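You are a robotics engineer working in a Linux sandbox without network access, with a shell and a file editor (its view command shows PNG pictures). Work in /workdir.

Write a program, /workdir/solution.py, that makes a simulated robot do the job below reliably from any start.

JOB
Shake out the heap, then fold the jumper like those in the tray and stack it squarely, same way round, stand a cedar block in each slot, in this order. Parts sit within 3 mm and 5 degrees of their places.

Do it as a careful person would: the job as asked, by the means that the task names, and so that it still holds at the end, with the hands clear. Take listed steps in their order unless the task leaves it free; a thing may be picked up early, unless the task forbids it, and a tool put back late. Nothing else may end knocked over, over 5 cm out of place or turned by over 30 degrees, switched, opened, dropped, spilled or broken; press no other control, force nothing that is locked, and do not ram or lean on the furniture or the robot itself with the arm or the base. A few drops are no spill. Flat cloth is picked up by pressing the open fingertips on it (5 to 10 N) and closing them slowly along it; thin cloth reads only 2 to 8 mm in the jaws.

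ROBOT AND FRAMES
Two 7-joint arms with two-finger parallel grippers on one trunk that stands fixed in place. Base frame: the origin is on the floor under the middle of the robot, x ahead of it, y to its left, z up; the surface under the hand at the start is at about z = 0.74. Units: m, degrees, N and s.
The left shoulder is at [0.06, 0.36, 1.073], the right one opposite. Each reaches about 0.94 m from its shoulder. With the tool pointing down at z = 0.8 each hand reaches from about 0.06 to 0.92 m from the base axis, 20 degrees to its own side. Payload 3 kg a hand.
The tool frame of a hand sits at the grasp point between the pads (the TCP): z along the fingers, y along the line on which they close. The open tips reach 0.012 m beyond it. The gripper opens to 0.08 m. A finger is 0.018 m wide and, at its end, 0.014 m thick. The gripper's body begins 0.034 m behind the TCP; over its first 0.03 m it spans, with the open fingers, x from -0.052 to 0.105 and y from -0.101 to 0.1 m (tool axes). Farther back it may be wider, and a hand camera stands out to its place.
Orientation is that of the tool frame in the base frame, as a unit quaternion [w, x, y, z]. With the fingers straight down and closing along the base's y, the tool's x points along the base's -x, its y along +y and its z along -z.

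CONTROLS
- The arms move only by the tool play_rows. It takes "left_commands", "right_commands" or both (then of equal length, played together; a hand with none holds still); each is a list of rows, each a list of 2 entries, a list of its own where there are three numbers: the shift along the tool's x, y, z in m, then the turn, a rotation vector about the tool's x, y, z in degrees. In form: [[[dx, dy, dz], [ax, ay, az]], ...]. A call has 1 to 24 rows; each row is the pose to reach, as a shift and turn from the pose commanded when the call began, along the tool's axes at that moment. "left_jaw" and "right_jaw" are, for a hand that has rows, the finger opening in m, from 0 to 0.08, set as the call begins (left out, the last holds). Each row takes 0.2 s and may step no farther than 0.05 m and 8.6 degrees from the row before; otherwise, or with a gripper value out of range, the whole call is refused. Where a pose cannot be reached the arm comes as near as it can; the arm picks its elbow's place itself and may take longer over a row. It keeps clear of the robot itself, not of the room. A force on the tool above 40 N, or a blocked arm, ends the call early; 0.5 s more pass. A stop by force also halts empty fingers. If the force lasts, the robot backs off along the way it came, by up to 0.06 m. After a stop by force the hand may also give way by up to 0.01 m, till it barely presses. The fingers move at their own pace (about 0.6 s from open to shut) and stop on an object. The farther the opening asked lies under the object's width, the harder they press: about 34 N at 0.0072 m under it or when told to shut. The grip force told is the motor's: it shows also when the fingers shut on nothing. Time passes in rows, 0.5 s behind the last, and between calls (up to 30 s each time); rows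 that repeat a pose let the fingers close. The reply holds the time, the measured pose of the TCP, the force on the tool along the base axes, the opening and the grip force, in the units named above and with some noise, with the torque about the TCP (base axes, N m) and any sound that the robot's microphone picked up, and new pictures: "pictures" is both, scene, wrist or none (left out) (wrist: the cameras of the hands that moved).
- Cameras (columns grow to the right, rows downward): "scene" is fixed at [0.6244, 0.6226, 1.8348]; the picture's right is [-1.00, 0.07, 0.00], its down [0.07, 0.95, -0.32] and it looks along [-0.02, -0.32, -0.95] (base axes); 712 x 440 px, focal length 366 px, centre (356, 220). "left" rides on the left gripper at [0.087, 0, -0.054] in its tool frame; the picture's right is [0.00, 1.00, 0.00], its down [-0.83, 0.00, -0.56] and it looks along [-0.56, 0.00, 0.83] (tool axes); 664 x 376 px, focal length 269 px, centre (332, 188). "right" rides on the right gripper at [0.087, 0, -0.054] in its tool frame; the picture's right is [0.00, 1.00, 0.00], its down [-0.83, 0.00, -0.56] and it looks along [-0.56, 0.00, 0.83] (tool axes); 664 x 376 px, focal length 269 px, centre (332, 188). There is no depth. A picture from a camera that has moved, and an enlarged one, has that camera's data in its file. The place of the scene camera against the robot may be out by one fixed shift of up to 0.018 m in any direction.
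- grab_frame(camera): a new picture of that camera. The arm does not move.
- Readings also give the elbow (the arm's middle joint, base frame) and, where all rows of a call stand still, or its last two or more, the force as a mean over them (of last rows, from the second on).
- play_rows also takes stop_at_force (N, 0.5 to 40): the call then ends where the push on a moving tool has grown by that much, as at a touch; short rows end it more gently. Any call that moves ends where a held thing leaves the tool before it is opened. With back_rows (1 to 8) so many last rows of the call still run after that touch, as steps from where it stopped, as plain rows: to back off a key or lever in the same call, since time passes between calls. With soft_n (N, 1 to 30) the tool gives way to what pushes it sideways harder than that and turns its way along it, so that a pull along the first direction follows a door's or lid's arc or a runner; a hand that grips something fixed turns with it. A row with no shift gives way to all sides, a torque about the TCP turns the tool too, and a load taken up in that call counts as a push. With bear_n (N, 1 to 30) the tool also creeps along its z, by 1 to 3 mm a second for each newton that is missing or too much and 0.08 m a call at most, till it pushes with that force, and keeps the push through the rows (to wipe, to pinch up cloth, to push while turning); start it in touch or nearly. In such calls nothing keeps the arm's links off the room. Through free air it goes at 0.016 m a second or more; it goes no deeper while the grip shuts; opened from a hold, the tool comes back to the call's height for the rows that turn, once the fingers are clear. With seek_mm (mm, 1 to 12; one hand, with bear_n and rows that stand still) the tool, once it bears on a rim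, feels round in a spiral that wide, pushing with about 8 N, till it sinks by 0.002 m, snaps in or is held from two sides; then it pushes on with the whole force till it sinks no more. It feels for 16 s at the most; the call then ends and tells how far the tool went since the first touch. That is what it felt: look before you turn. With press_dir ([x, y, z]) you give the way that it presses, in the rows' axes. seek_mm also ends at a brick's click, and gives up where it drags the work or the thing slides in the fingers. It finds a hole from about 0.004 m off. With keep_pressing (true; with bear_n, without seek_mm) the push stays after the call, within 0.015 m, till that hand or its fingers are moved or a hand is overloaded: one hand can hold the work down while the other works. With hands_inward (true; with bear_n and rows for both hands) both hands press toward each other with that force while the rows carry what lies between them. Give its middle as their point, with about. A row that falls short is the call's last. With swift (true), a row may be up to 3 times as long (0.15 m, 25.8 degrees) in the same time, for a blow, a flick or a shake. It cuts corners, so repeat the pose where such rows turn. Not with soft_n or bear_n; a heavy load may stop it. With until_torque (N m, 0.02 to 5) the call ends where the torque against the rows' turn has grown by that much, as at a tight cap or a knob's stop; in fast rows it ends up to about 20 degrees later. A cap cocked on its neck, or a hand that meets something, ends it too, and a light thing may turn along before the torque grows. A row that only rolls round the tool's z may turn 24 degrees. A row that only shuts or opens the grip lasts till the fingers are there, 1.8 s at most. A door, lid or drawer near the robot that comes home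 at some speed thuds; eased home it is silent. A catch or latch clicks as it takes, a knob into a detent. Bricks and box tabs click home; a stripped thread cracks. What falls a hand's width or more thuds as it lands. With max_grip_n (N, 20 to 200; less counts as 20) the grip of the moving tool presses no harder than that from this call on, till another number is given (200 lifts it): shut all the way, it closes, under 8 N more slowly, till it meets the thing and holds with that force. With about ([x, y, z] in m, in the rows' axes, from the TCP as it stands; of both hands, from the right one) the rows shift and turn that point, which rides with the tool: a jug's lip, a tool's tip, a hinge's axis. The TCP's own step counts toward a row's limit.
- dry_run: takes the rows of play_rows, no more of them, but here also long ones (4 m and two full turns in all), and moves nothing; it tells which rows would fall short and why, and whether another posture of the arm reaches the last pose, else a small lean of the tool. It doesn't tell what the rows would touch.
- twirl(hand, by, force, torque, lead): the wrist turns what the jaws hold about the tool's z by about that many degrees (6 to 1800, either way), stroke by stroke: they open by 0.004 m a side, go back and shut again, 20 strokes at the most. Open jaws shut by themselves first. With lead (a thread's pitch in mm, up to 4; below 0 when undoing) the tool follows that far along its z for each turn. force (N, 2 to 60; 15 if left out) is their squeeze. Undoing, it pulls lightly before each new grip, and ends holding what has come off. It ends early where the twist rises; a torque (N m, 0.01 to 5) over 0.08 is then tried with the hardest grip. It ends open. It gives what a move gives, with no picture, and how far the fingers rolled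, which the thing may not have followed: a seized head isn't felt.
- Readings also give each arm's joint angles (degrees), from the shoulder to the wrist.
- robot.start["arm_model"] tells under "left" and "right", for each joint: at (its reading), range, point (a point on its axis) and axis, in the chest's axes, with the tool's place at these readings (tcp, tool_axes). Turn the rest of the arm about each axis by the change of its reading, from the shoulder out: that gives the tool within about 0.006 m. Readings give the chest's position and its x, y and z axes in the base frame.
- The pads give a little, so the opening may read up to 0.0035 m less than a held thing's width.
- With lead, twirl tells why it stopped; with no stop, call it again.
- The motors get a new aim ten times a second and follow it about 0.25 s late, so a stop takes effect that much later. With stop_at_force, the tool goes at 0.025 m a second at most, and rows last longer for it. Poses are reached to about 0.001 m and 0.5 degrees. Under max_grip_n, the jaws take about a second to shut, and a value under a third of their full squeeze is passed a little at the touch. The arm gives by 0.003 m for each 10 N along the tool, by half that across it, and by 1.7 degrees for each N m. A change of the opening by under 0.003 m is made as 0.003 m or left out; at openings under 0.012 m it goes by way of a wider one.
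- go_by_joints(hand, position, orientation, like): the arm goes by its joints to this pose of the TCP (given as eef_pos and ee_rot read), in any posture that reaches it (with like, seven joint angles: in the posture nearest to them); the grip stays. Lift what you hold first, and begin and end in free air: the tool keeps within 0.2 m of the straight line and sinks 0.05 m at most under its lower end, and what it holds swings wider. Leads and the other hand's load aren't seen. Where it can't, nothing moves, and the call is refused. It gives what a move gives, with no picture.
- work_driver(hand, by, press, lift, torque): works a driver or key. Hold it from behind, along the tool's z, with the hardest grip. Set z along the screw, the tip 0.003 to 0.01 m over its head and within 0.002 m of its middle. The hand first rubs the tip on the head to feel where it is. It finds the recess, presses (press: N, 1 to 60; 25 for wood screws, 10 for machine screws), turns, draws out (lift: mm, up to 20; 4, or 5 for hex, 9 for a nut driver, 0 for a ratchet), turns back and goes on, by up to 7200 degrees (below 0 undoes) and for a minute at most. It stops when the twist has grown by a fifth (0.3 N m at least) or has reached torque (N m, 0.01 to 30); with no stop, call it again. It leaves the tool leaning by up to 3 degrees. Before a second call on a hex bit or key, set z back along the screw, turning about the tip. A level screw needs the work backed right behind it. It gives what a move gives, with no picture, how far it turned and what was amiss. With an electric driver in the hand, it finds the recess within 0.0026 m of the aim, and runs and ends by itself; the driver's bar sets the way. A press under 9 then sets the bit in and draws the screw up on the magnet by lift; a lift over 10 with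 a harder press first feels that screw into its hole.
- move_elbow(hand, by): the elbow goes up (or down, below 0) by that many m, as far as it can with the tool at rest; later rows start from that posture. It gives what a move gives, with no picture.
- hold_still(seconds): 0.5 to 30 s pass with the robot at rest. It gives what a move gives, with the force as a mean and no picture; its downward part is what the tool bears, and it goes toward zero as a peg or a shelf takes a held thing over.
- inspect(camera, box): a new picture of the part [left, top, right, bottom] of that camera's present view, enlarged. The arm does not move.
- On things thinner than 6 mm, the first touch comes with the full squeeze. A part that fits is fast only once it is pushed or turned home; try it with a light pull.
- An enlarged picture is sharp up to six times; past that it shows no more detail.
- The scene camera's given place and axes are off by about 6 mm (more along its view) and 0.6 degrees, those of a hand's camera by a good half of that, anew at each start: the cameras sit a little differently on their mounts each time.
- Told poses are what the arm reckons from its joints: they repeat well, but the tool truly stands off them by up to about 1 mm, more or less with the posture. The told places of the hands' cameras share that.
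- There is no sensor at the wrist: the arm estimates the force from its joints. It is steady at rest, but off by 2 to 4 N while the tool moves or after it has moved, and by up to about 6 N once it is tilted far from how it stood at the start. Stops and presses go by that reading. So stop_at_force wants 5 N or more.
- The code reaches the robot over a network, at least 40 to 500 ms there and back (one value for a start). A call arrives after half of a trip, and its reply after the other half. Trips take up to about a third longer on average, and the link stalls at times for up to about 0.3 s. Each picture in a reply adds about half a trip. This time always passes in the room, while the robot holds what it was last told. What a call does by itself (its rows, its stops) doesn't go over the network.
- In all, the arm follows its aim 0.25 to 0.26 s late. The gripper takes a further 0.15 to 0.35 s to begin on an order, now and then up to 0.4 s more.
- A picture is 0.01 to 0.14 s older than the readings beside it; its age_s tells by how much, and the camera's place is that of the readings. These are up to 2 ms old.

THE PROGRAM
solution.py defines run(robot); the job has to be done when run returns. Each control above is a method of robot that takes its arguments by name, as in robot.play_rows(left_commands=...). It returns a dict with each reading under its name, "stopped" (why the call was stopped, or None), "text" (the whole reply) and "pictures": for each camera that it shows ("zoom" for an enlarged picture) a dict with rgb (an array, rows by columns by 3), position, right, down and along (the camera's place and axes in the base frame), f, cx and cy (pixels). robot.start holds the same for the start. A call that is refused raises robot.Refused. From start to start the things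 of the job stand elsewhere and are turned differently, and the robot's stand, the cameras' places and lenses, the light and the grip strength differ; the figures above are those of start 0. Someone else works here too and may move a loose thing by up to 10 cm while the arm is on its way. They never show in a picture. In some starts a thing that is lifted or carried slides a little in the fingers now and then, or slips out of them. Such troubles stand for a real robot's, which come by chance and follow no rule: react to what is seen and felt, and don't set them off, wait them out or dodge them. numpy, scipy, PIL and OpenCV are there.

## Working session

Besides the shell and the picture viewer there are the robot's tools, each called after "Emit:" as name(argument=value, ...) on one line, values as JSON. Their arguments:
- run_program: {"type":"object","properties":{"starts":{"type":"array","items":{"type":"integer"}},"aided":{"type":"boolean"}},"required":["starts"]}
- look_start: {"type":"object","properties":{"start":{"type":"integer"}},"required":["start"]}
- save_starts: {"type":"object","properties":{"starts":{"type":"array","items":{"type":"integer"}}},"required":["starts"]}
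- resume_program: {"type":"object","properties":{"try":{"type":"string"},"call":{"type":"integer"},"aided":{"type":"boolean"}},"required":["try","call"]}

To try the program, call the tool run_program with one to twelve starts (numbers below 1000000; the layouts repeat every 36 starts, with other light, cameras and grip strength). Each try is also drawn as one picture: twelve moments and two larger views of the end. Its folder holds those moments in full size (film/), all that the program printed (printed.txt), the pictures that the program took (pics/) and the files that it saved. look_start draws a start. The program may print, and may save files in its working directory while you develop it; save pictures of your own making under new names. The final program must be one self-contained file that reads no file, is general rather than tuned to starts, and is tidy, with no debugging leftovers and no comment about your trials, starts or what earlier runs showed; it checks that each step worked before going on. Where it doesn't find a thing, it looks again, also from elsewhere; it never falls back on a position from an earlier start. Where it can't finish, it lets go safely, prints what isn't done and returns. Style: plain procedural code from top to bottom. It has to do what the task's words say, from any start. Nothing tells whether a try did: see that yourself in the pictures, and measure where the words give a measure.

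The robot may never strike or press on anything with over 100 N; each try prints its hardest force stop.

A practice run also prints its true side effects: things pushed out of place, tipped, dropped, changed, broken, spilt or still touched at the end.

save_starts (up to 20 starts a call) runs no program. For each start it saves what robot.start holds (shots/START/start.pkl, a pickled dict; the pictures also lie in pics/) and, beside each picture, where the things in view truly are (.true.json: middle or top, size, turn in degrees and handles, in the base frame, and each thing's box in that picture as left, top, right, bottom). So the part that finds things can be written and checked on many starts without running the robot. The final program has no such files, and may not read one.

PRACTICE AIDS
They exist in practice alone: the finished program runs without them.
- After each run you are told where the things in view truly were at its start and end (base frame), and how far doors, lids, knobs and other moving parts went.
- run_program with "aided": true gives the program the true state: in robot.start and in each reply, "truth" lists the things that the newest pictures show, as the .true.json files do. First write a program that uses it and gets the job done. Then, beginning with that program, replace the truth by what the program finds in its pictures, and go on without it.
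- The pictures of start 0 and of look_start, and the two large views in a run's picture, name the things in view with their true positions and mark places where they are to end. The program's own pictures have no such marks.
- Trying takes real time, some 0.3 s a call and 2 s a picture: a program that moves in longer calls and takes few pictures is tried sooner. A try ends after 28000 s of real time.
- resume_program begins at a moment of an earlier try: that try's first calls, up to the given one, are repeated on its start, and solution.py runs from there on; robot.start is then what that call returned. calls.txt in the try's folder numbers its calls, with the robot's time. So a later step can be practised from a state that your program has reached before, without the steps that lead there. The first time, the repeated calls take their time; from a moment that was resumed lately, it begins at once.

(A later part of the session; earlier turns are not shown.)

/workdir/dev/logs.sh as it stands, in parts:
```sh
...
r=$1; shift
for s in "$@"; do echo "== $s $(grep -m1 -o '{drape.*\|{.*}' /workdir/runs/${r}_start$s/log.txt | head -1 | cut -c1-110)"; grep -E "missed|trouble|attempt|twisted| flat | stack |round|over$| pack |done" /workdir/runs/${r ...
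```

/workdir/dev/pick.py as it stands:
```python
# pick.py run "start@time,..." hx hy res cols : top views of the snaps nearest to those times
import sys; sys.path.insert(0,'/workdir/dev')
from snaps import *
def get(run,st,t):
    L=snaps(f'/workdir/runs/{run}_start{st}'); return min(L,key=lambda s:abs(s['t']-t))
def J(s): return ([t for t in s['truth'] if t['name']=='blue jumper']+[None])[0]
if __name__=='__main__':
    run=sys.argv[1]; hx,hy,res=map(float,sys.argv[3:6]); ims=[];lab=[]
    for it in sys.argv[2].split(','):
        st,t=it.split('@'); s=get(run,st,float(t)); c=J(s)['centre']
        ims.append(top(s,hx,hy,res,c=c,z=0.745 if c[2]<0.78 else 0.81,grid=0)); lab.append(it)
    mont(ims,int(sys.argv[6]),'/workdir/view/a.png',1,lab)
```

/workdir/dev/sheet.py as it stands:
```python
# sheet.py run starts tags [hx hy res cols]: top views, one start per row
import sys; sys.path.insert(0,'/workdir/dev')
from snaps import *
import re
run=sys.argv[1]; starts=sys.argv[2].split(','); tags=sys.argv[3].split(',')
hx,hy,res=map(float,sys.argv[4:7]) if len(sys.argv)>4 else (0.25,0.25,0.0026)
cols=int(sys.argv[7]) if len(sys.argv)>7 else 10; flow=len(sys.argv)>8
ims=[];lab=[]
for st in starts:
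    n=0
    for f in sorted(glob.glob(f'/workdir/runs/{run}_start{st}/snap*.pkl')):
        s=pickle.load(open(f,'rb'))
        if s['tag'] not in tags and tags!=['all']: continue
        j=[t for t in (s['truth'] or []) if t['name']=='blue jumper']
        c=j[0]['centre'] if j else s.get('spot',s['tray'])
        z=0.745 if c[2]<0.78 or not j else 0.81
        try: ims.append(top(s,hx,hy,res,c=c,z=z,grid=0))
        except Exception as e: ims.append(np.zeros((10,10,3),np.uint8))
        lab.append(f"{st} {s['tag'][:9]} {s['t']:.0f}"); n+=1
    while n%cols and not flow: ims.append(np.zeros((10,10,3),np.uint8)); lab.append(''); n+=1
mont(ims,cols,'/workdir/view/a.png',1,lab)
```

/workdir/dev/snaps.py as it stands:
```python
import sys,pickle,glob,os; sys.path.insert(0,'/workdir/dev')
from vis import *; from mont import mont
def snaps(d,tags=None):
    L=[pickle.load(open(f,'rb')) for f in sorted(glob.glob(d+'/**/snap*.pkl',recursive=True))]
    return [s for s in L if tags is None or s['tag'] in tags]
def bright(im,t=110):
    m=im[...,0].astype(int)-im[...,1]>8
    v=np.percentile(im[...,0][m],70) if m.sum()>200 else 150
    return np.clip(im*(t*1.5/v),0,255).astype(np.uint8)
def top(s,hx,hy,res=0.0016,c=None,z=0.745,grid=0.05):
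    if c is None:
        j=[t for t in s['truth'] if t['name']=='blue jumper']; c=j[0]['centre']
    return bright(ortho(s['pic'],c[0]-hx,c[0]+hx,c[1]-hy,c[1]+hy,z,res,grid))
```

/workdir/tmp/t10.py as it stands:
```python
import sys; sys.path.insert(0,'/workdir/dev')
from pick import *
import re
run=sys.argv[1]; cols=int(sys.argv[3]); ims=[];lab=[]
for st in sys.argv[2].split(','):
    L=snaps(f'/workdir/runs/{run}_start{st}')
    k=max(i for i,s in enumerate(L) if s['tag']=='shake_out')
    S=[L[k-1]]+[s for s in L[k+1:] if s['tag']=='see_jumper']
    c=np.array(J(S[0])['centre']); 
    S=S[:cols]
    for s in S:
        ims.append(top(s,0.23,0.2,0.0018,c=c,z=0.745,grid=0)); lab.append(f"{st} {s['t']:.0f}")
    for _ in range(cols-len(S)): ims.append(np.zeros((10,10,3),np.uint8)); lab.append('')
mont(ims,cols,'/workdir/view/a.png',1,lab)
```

View /workdir/view/a.png

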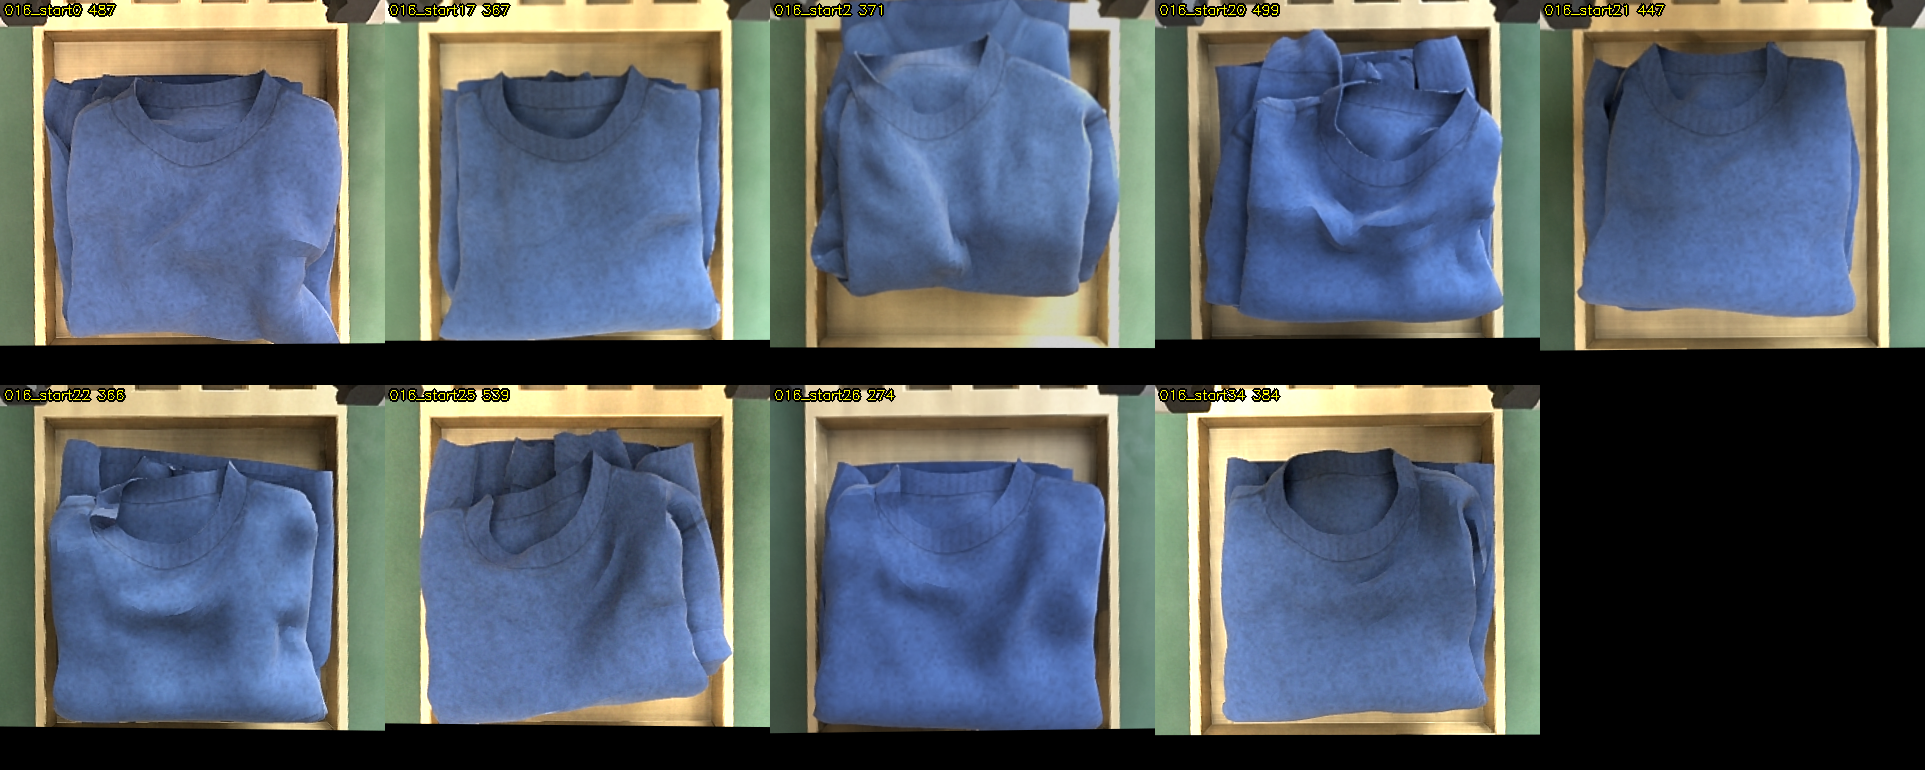

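```bash
cd /workdir && grep -E "lay_on_pile|lift_by_fold" runs/016_start2/trace.txt | cut -c1-330; grep " pile " runs/016_start2/log.txt | cut -c1-500; echo; grep -E "lay_on_pile" runs/016_start20/trace.txt runs/016_start21/trace.txt runs/016_start34/trace.txt| cut -c1-350; python3 dev/sheet.py 016 2,20,25,0 see_jumper 0.25 0.36 0.0032 7 flow
```

```text
156  334.2 move<pinch<lift_by_fold n4 {'left_jaw': 0.056, 'right_jaw': 0.056} | l [0.615, 0.159, 0.775, -78, 10, -13] F[-0.5, 0.9, 0.6] w0.0559 q[0, 36, 18, 125, -1, 7, -63] | r [0.632, 0.025, 0.774, 102, 4, 16] F[0.6, -1.0, 1.1] w0.0560 q[16, 47, 17, 101, 0, 22, -76]  
157  335.6 pinch<lift_by_fold<insist n4 {'bear_n': 7} | l [0.616, 0.158, 0.77, -78, 10, -13] F[-0.3, 1.4, 1.6] w0.0559 q[0, 37, 17, 125, -2, 6, -63] | r [0.633, 0.027, 0.766, 102, 4, 16] F[1.1, -0.2, 0.3] w0.0560 q[17, 49, 17, 100, 0, 21, -76]  
158  337.0 pinch<lift_by_fold<insist n4 {'bear_n': 7} | l [0.617, 0.158, 0.766, -78, 10, -13] F[-0.2, 0.9, 4.0] w0.0559 q[1, 38, 17, 125, -2, 6, -63] | r [0.634, 0.029, 0.761, 102, 4, 16] F[0.8, -0.5, 5.2] w0.0560 q[17, 50, 17, 100, 0, 21, -75]  
159  338.4 pinch<lift_by_fold<insist n4 {'bear_n': 7} | l [0.617, 0.157, 0.765, -78, 10, -13] F[-0.8, 1.9, 5.7] w0.0559 q[1, 38, 17, 124, -2, 6, -63] | r [0.634, 0.029, 0.761, 102, 4, 16] F[-0.4, -0.5, 6.6] w0.0559 q[17, 50, 17, 100, 0, 21, -75]  
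160  341.4 set_jaws<pinch<lift_by_fold n3 {'bear_n': 7, 'left_jaw': 0.0, 'right_jaw': 0.0} | l [0.618, 0.157, 0.768, -78, 10, -13] F[-0.6, 0.4, 7.6] w0.0095 q[0, 38, 18, 124, -2, 6, -64] | r [0.636, 0.03, 0.764, 102, 4, 16] F[0.1, 1.1, 7.7] w0.0095 q[17, 49, 17, 100, 0, 21, -75]  
161  344.0 move<lift_by_fold<insist n10 {} | l [0.675, 0.17, 1.048, -78, 3, -14] F[-0.9, 0.5, -1.5] w0.0090 q[-12, 16, 28, 106, 7, 54, -66] | r [0.691, 0.039, 1.046, 103, -3, 14] F[0.2, 0.4, -1.6] w0.0091 q[14, 38, 21, 72, 2, 68, -72]  
162  346.8 move<lay_on_pile<stack_jumper n11 {} | l [0.542, -0.11, 1.059, -84, 3, -17] F[-1.4, 0.3, -0.9] w0.0090 q[10, 19, 36, 104, 0, 46, -41] | r [0.544, -0.243, 1.059, 96, -2, 15] F[0.3, 0.9, -0.4] w0.0091 q[-6, -8, 15, 130, 20, 60, -98]  
163  350.4 move<lay_on_pile<stack_jumper n15 {} | l [0.408, -0.39, 1.071, -90, 2, -20] F[-1.1, 0.4, -0.9] w0.0090 q[47, 49, 30, 57, -18, 59, -19] | r [0.397, -0.524, 1.071, 90, 0, 15] F[-0.8, 0.9, -1.2] w0.0090 q[-21, -26, -10, 144, 9, 69, -124]  
164  353.9 move<lay_on_pile<stack_jumper n14 {} | l [0.491, -0.391, 0.95, -90, 6, -26] F[-1.3, -0.3, -1.7] w0.0090 q[44, 61, 27, 55, -20, 42, -25] | r [0.479, -0.525, 0.949, 90, 0, 15] F[0.2, -0.3, -1.1] w0.0090 q[-16, -3, -9, 140, 17, 50, -127]  
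165  357.3 move<lay_on_pile<stack_jumper n14 {} | l [0.352, -0.39, 0.828, -90, -2, -16] F[4.1, -0.8, 8.6] w0.0090 q[51, 62, 26, 67, -20, 42, -16] | r [0.338, -0.525, 0.825, 90, -3, 15] F[2.6, 1.1, 7.6] w0.0092 q[-19, 1, -13, 162, 23, 30, -144]  
166  358.5 move<lay_on_pile<stack_jumper n2 {} | l [0.343, -0.393, 0.825, -90, -3, -15] F[-7.6, 0.5, 15.9] w0.0087 q[51, 63, 26, 66, -19, 43, -16] | r [0.334, -0.525, 0.822, 90, -3, 15] F[-8.2, -0.2, 16.1] w0.0090 q[-19, 2, -13, 162, 23, 30, -144]  
167  359.5 move<lay_on_pile<stack_jumper n2 {} | l [0.352, -0.391, 0.822, -90, -3, -15] F[-4.4, -1.6, 15.8] w0.0085 q[51, 63, 26, 65, -19, 43, -16] | r [0.339, -0.525, 0.818, 90, -3, 15] F[-1.1, 1.4, 5.7] w0.0090 q[-19, 3, -13, 161, 25, 29, -145]  
168  362.5 set_jaws<let_go<lay_on_pile n1 {'left_jaw': 0.045, 'right_jaw': 0.045} | l [0.35, -0.392, 0.826, -90, -3, -15] F[-2.1, 0.5, 1.3] w0.0444 q[51, 63, 26, 66, -19, 43, -16] | r [0.338, -0.525, 0.82, 90, -3, 15] F[-1.5, -0.3, 0.3] w0.0449 q[-19, 2, -13, 162, 24, 29, -144]  
169  364.4 move<let_go<lay_on_pile n7 {} | l [0.354, -0.329, 0.921, -90, -3, -14] F[0.0, -0.8, -1.2] w0.0447 q[42, 43, 30, 87, -16, 43, -17] | r [0.339, -0.584, 0.926, 90, -3, 15] F[-0.1, 0.5, -0.5] w0.0449 q[-25, -12, -18, 154, 7, 50, -137]  
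170  365.2 move<let_go<lay_on_pile n1 {} | l [0.35, -0.333, 0.935, -90, -2, -15] F[0.2, -0.1, -1.5] w0.0447 q[42, 42, 30, 87, -16, 43, -16] | r [0.338, -0.585, 0.93, 90, -3, 15] F[-0.5, 0.0, -1.6] w0.0449 q[-26, -13, -17, 154, 6, 51, -137]  
 321.6 pile [0.4089, -0.4577, 0.0] [{name: folded jumper, centre: [0.4060, -0.4580, 0.7860], size: [0.1840, 0.1830, 0.0260], yaw: -89.0000, tilt: 0, foot_top_z: [0.7740, 0.7990]}, {name: folded jumper, centre: [0.4030, -0.4590, 0.7610], size: [0.1840, 0.1830, 0.0260], yaw: -91.0000, tilt: 0, foot_top_z: [0.7470, 0.7750]}]

runs/016_start20/trace.txt:215  478.1 move<lay_on_pile<stack_jumper n11 {} | l [0.511, -0.115, 1.059, -88, 0, -15] F[0.7, -2.4, -0.8] w0.0092 q[11, 17, 36, 106, 0, 50, -42] | r [0.512, -0.247, 1.058, 92, -1, 15] F[-2.3, 2.4, 1.1] w0.0125 q[-3, -14, 12, 137, 22, 57, -95]  
runs/016_start20/trace.txt:216  481.7 move<lay_on_pile<stack_jumper n15 {} | l [0.346, -0.392, 1.071, -89, 0, -15] F[0.2, -3.6, -0.4] w0.0092 q[50, 47, 31, 58, -19, 66, -13] | r [0.347, -0.526, 1.072, 91, 0, 15] F[-1.0, 3.5, 1.2] w0.0125 q[-21, -35, -14, 150, 4, 72, -124]  
runs/016_start20/trace.txt:217  485.1 move<lay_on_pile<stack_jumper n13 {} | l [0.439, -0.392, 0.954, -89, 2, -19] F[0.0, -4.1, -0.8] w0.0092 q[47, 59, 28, 55, -20, 53, -20] | r [0.439, -0.525, 0.955, 91, 0, 15] F[-1.0, 2.8, -0.2] w0.0125 q[-13, -9, -15, 147, 14, 50, -128]  
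runs/016_start20/trace.txt:218  488.7 move<lay_on_pile<stack_jumper n15 {} | l [0.301, -0.394, 0.825, -89, -9, -16] F[1.7, -2.5, 4.4] w0.0094 q[49, 62, 31, 70, -17, 42, -15] | r [0.3, -0.528, 0.826, 91, -9, 15] F[4.2, 2.8, 13.9] w0.0127 q[-18, -1, -20, 164, 11, 35, -137]  
runs/016_start20/trace.txt:219  491.2 set_jaws<let_go<lay_on_pile n1 {'left_jaw': 0.045, 'right_jaw': 0.045} | l [0.3, -0.395, 0.826, -89, -9, -16] F[-1.2, -1.2, 2.0] w0.0449 q[50, 62, 31, 71, -17, 42, -15] | r [0.301, -0.529, 0.828, 91, -9, 15] F[-5.5, 1.7, 6.2] w0.0440 q[-18, -2, -20, 164, 11, 35, -138]  
runs/016_start20/trace.txt:220  493.2 move<let_go<lay_on_pile n7 {} | l [0.3, -0.334, 0.931, -89, -10, -15] F[-0.9, 0.0, -1.1] w0.0454 q[39, 42, 36, 91, -13, 43, -15] | r [0.3, -0.587, 0.932, 91, -10, 15] F[-0.7, -0.8, 0.1] w0.0445 q[-23, -16, -22, 155, -2, 57, -133]  
runs/016_start21/trace.txt:161  427.5 move<lay_on_pile<stack_jumper n20 {} | l [0.363, -0.339, 1.072, -90, 0, -15] F[1.4, -1.8, -2.1] w0.0139 q[48, 34, 24, 76, -8, 58, -20] | r [0.346, -0.471, 1.072, 90, 0, 15] F[-0.7, 1.1, -0.1] w0.0081 q[-30, -40, 1, 154, 14, 74, -124]  
runs/016_start21/trace.txt:162  431.6 move<lay_on_pile<stack_jumper n13 {} | l [0.454, -0.34, 0.954, -90, 0, -15] F[0.8, -2.7, -1.7] w0.0139 q[46, 49, 21, 68, -10, 52, -27] | r [0.437, -0.474, 0.954, 90, 0, 15] F[0.3, 0.9, 0.6] w0.0081 q[-25, -13, 3, 151, 20, 49, -125]  
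runs/016_start21/trace.txt:163  435.3 move<lay_on_pile<stack_jumper n14 {} | l [0.315, -0.339, 0.826, -90, -10, -15] F[3.5, -1.9, 4.0] w0.0139 q[48, 51, 24, 87, -5, 35, -24] | r [0.298, -0.474, 0.822, 90, -9, 15] F[1.5, 3.2, 4.4] w0.0081 q[-30, -5, 2, 169, 17, 32, -134]  
runs/016_start21/trace.txt:164  437.8 set_jaws<let_go<lay_on_pile n1 {'left_jaw': 0.045, 'right_jaw': 0.045} | l [0.316, -0.34, 0.827, -90, -9, -15] F[-0.6, 0.3, 0.7] w0.0447 q[49, 51, 24, 87, -5, 35, -23] | r [0.297, -0.474, 0.824, 90, -9, 15] F[-3.5, 0.4, 4.1] w0.0447 q[-30, -5, 2, 170, 18, 32, -135]  
runs/016_start21/trace.txt:165  440.1 move<let_go<lay_on_pile n7 {} | l [0.316, -0.278, 0.933, -90, -10, -15] F[0.6, -1.3, -1.3] w0.0449 q[39, 32, 30, 103, 0, 39, -27] | r [0.299, -0.533, 0.931, 90, -10, 15] F[-0.7, -2.5, -0.7] w0.0452 q[-36, -21, -3, 161, 6, 57, -132]  
runs/016_start34/trace.txt:142  364.9 move<lay_on_pile<stack_jumper n22 {} | l [0.401, -0.092, 1.072, -89, 0, -15] F[1.2, -5.7, -0.6] w0.0104 q[1, -4, 49, 124, 17, 47, -49] | r [0.403, -0.227, 1.07, 76, 0, 15] F[1.5, 4.8, 1.3] w0.0079 q[6, -35, 8, 153, 23, 60, -74]  
runs/016_start34/trace.txt:143  368.9 move<lay_on_pile<stack_jumper n14 {} | l [0.478, -0.091, 0.95, -89, 0, -15] F[1.1, -6.5, 0.6] w0.0104 q[4, 21, 43, 120, -6, 33, -41] | r [0.481, -0.226, 0.95, 76, 0, 15] F[1.5, 4.1, -0.3] w0.0079 q[6, -8, 8, 149, 26, 38, -81]  
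runs/016_start34/trace.txt:144  372.4 move<lay_on_pile<stack_jumper n14 {} | l [0.342, -0.094, 0.824, -89, -2, -15] F[3.9, -5.1, 6.4] w0.0106 q[19, 26, 34, 137, -14, 10, -26] | r [0.343, -0.228, 0.823, 76, -7, 13] F[2.5, 1.5, 4.1] w0.0077 q[15, -1, 11, 167, 46, 21, -94]  
runs/016_start34/trace.txt:145  375.0 set_jaws<let_go<lay_on_pile n1 {'left_jaw': 0.045, 'right_jaw': 0.045} | l [0.343, -0.095, 0.826, -89, -2, -15] F[-0.6, -2.2, 0.6] w0.0445 q[20, 26, 33, 137, -14, 10, -26] | r [0.343, -0.228, 0.825, 76, -6, 13] F[-1.3, -0.6, 3.3] w0.0443 q[15, -2, 11, 167, 47, 21, -95]  
runs/016_start34/trace.txt:146  377.9 move<let_go<lay_on_pile n7 {} | l [0.342, -0.033, 0.93, -89, -3, -15] F[0.9, -1.4, -0.2] w0.0446 q[-16, -2, 70, 146, 29, 28, -60] | r [0.344, -0.289, 0.93, 76, -9, 13] F[0.8, 0.5, -1.0] w0.0446 q[4, -28, 5, 168, 22, 48, -84]  
```

View /workdir/view/a.png

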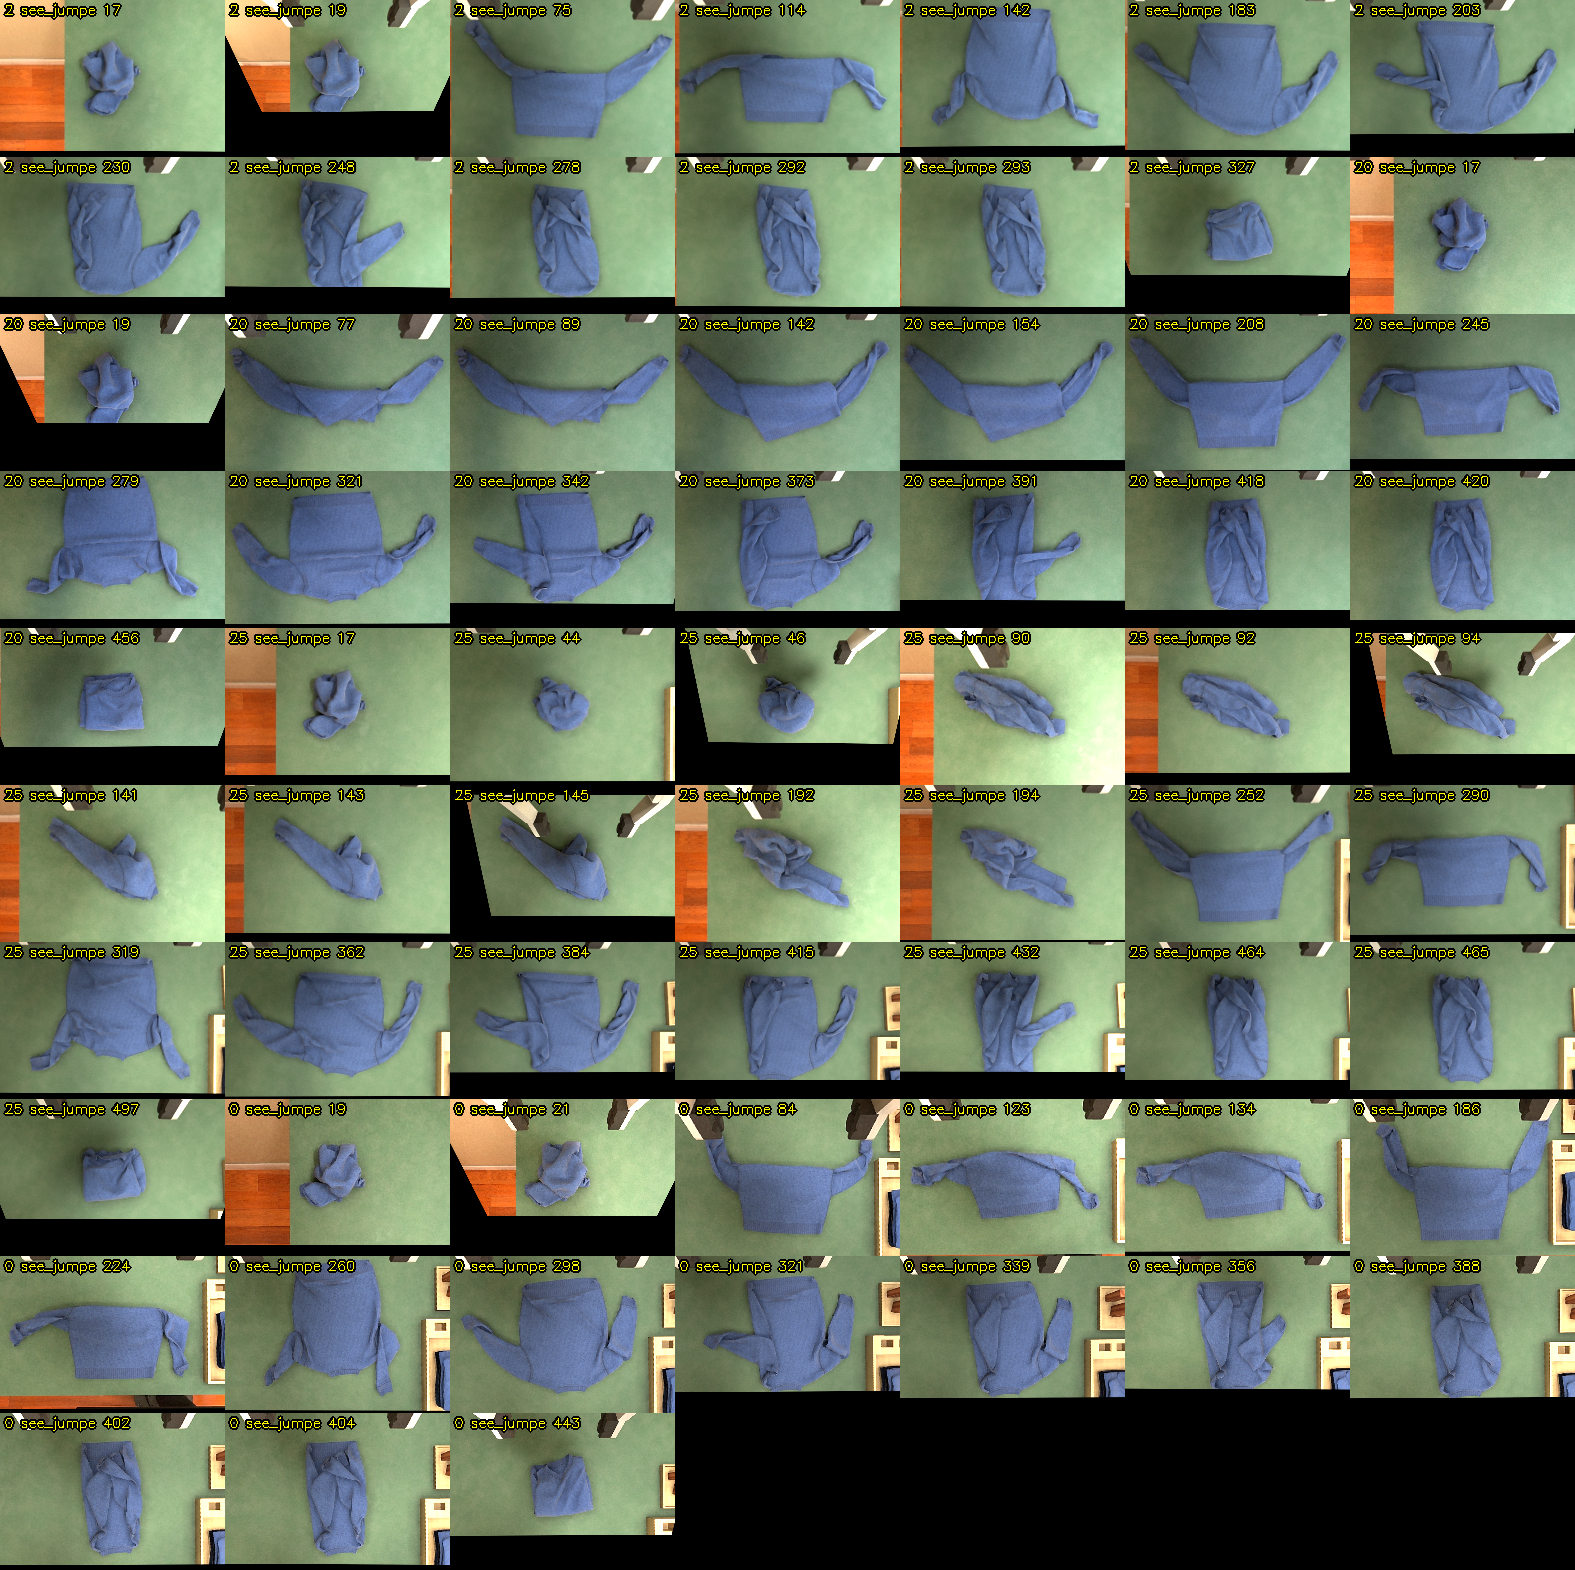

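```bash
cd /workdir && grep -E "pinch<take_end" runs/016_start33/trace.txt | cut -c1-260 | head -16; python3 - <<'E'
import sys; sys.path.insert(0,'/workdir/dev')
from pick import *
for st in (25,31):
  for s in snaps(f'/workdir/runs/016_start{st}',['drape']):
    j=J(s); print(st,s['t'],j and (j['own_corners'],j['neck'],j['corners']))
E
grep -E " end |pinch " runs/016_start25/log.txt | head -12 | cut -c1-160; python3 tmp/t11.py 016 18,31,33,25 take_end
```

```text
 23   58.6 move<pinch<take_end n4 {'left_jaw': 0.05} | l [0.541, 0.082, 0.767, -72, 0, 0] F[-1.4, 0.3, -0.5] w0.0499 q[29, 33, 1, 124, -1, 23, -42]  
 24   60.2 pinch<take_end<insist n4 {'bear_n': 7} | l [0.541, 0.082, 0.754, -72, 0, 0] F[-0.7, 0.0, 1.1] w0.0499 q[29, 35, 1, 123, -1, 22, -42]  
 25   61.8 pinch<take_end<insist n4 {'bear_n': 7} | l [0.542, 0.082, 0.752, -72, 0, 0] F[-0.8, 0.6, 7.2] w0.0499 q[29, 35, 1, 123, -1, 22, -42]  
 26   63.1 set_jaws<pinch<take_end n3 {'bear_n': 2, 'left_jaw': 0.0} | l [0.541, 0.081, 0.753, -72, 0, 0] F[-1.0, -1.5, 0.6] w0.0096 q[29, 35, 1, 123, -1, 22, -42] STOP stopped in row 1 (left hand): the force on the tool passed its limit at 40 N (the readings 
 27   64.9 set_jaws<pinch<take_end n3 {'bear_n': 2, 'left_jaw': 0.0} | l [0.542, 0.082, 0.752, -72, 0, 0] F[-1.6, -0.5, 2.4] w0.0000 q[29, 35, 1, 123, -1, 22, -42]  
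 33   78.0 move<pinch<take_end n4 {'left_jaw': 0.05} | l [0.537, 0.081, 0.767, -76, 0, 0] F[-0.7, -0.4, 0.3] w0.0499 q[30, 32, 0, 125, 0, 23, -46]  
 34   79.6 pinch<take_end<insist n4 {'bear_n': 7} | l [0.536, 0.081, 0.755, -76, 0, 0] F[0.6, -1.2, -0.2] w0.0499 q[30, 34, 0, 124, 0, 22, -45]  
 35   81.2 pinch<take_end<insist n4 {'bear_n': 7} | l [0.536, 0.081, 0.752, -76, 0, 0] F[-3.6, 0.1, 7.4] w0.0497 q[30, 34, 0, 124, 0, 21, -45]  
 36   83.6 set_jaws<pinch<take_end n3 {'bear_n': 2, 'left_jaw': 0.0} | l [0.536, 0.082, 0.752, -76, 0, 0] F[-0.3, -0.7, 2.6] w0.0000 q[30, 34, 1, 124, 0, 21, -45]  
 42   97.2 move<pinch<take_end n4 {'left_jaw': 0.05} | l [0.543, 0.082, 0.766, -71, 0, 0] F[-0.2, 0.0, -0.3] w0.0497 q[30, 33, 0, 124, 1, 24, -42]  
 43   98.8 pinch<take_end<insist n4 {'bear_n': 7} | l [0.542, 0.082, 0.755, -71, 0, 0] F[-0.1, -0.7, -0.8] w0.0497 q[30, 34, 0, 123, 1, 22, -41]  
 44  100.5 pinch<take_end<insist n4 {'bear_n': 7} | l [0.543, 0.082, 0.752, -71, 0, 0] F[-1.0, 0.7, 6.3] w0.0497 q[30, 35, 0, 123, 1, 22, -41]  
 45  102.7 set_jaws<pinch<take_end n3 {'bear_n': 2, 'left_jaw': 0.0} | l [0.541, 0.083, 0.752, -71, 0, 0] F[-3.6, 0.8, 4.6] w0.0000 q[30, 35, 0, 123, 1, 22, -41]  
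 51  116.3 move<pinch<take_end n4 {'left_jaw': 0.05} | l [0.538, 0.082, 0.767, -73, 0, 0] F[-0.8, -1.2, 0.4] w0.0499 q[30, 33, 0, 124, 1, 24, -43]  
 52  118.0 pinch<take_end<insist n4 {'bear_n': 7} | l [0.537, 0.082, 0.754, -73, 0, 0] F[-0.9, -0.7, 0.3] w0.0499 q[30, 34, 0, 124, 1, 22, -43]  
 53  119.6 pinch<take_end<insist n4 {'bear_n': 7} | l [0.538, 0.082, 0.752, -73, 0, 0] F[-2.2, 1.4, 7.6] w0.0497 q[30, 35, 0, 124, 0, 22, -43]  
25 69.6 ([[0.499, 0.523, 0.742], [0.607, 0.382, 0.747], [0.541, 0.565, 0.893], [0.483, 0.544, 1.005]], [0.499, 0.551, 1.017], [[0.438, 0.539, 0.922], [0.598, 0.382, 0.747], [0.625, 0.452, 0.747], [0.521, 0.597, 0.877]])
25 118.9 ([[0.52, 0.54, 1.058], [0.492, 0.553, 1.063], [0.469, 0.548, 0.819], [0.53, 0.574, 0.793]], [0.466, 0.487, 0.742], [[0.461, 0.48, 0.744], [0.564, 0.437, 0.762], [0.577, 0.535, 0.762], [0.503, 0.587, 0.79]])
25 170.5 ([[0.518, 0.428, 0.752], [0.564, 0.443, 0.745], [0.546, 0.578, 0.953], [0.53, 0.579, 0.919]], [0.5, 0.549, 1.07], [[0.44, 0.512, 0.952], [0.491, 0.423, 0.75], [0.599, 0.514, 0.756], [0.545, 0.582, 0.909]])
25 220.8 ([[0.484, 0.534, 1.073], [0.472, -0.002, 0.742], [0.567, 0.161, 0.742], [0.526, 0.449, 0.799]], [0.543, 0.312, 0.742], [[0.493, 0.563, 1.053], [0.436, -0.029, 0.744], [0.492, -0.046, 0.752], [0.506, 0.558, 1.051]])
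31 238.5 ([[0.561, 0.381, 0.744], [0.442, 0.478, 0.744], [0.52, 0.465, 0.945], [0.451, 0.461, 0.895]], [0.464, 0.486, 0.97], [[0.472, 0.389, 0.834], [0.561, 0.379, 0.748], [0.574, 0.51, 0.876], [0.432, 0.518, 0.965]])
31 288.6 ([[0.508, -0.015, 0.742], [0.496, 0.496, 1.08], [0.534, 0.428, 0.815], [0.532, 0.192, 0.741]], [0.511, 0.338, 0.741], [[0.453, -0.003, 0.746], [0.534, -0.014, 0.749], [0.522, 0.486, 1.069], [0.495, 0.499, 1.089]])
  31.0 pinch {left: [0.0004, -0.0006, 0.0206]} [0.0086]
  54.2 pinch {left: [0.0003, -0.0001, 0.0053]} [0.0046]
  54.2 end [0.5315, 0.0656] -84.0642 [0.5315, 0.0656, 0.752, 65.9358, 0.0, 0.0]
 103.8 pinch {left: [0.0005, -0.0003, 0.0027]} [0.005]
 103.8 end [0.5763, 0.1919] -102.9987 [0.5763, 0.1919, 0.752, 77.0013, 0.0, 0.0]
 155.5 pinch {left: [0.0006, -0.0, 0.0019]} [0.0038]
 155.5 end [0.5044, 0.1558] -117.4567 [0.5044, 0.1558, 0.752, 62.5433, 0.0, 0.0]
 205.9 pinch {left: [0.0006, -0.0004, 0.0031]} [0.0042]
 205.9 end [0.5015, 0.1585] -123.1170 [0.5015, 0.1585, 0.752, -33.117, 0.0, 0.0]
 220.8 far end [-0.0357, -0.2054] -75.4255 [{name: blue jumper, centre: [0.4920, 0.2780, 0.8030], corners: [[0.4930, 0.5630, 1.0530], [0.4360, -0.0290, 0.7440],
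 227.3 pinch {right: [-0.0007, 0.0001, 0.0053]} [0.0038]
 259.3 pinch {left: [0.0012, -0.0004, 0.0029]} [0.0027]
```

View /workdir/view/a.png

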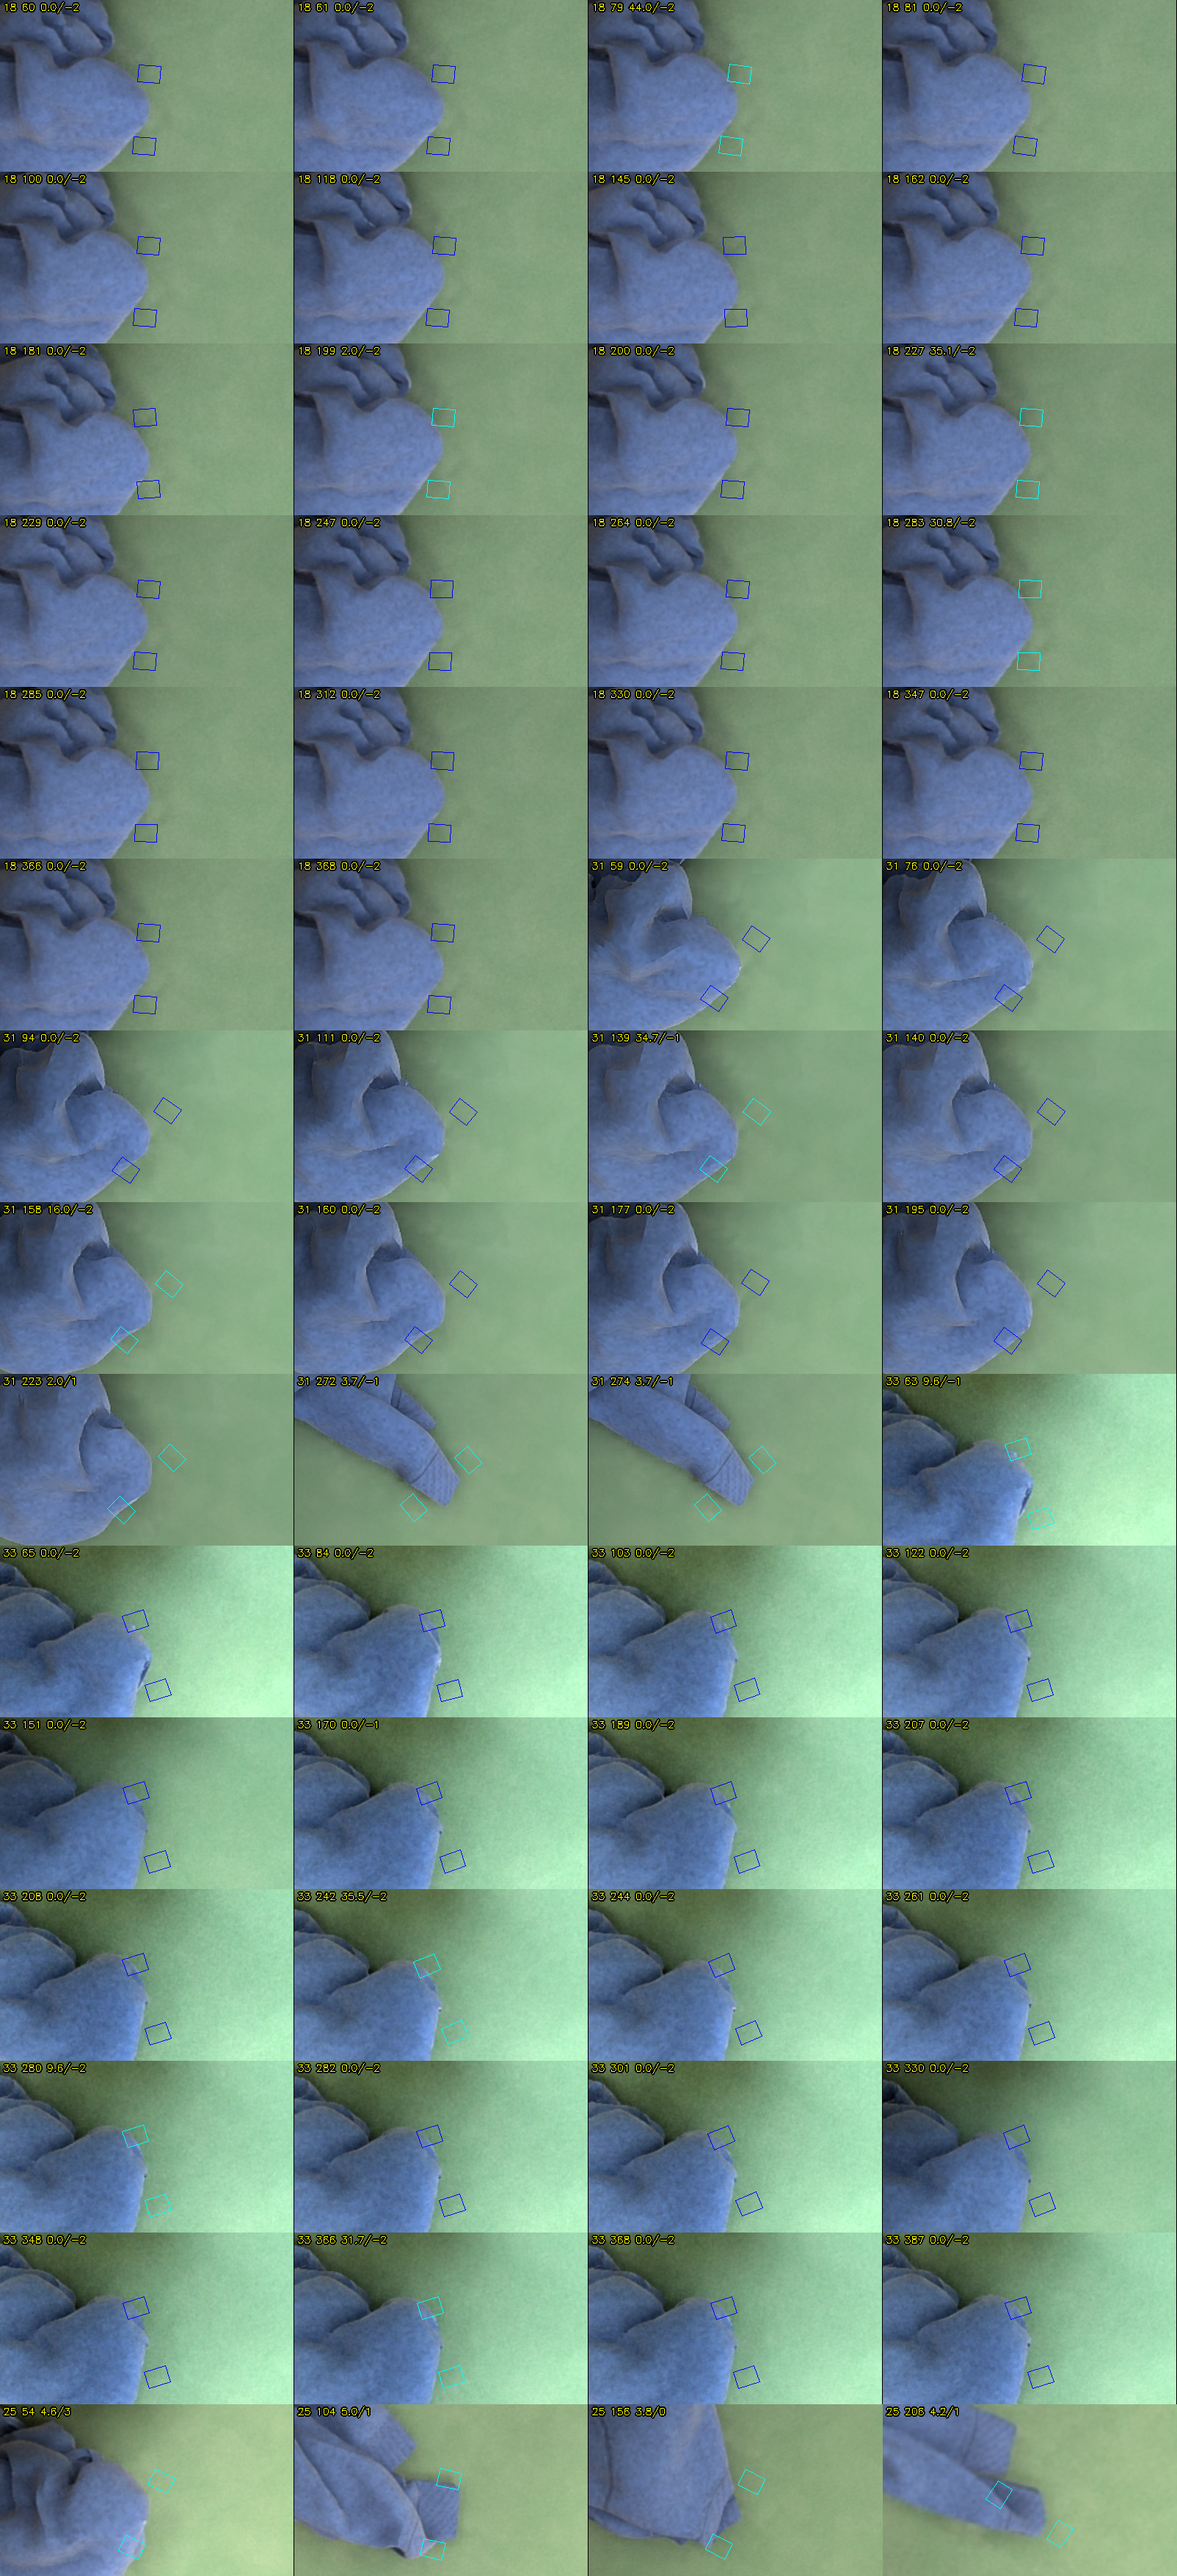

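```bash
cd /workdir && python3 tmp/t10.py 016 2,20,25,21,17,22 7; grep -E " side | tuck | strip " runs/016_start2/log.txt | sed 's/\[{name.*//' | cut -c1-220
```

```text
 203.3 side [0.2204, 0.2396] 76.6678 0.3300 0.1037 
 248.0 side [0.178, -0.2199] -49.8962 0.3000 0.1269 
 278.1 tuck 0.1082 -1.0000 0.0700 [189.0, 192.0, 192.0, 190.0, 192.0, 193.0, 192.0, 191.0, 188.0, 184.0, 183.0, 182.0, 183.0, 183.0, 182.0, 181.0, 178.0, 177.0, 167.0, 161.0] 
 291.9 tuck 0.0947 -1.0000 0.2700 [166.0, 165.0, 168.0, 173.0, 177.0, 181.0, 182.0, 181.0, 177.0, 177.0, 178.0, 182.0, 183.0, 182.0, 180.0, 178.0, 178.0, 175.0, 167.0, 163.0] 
 293.0 strip [-0.0037, -0.0161] 2.2259 0.3600 [166.0, 165.0, 169.0, 174.0, 176.0, 180.0, 181.0, 180.0, 178.0, 176.0, 177.0, 182.0, 182.0, 182.0, 182.0, 181.0, 179.0, 177.0, 170.0, 164.0]
```

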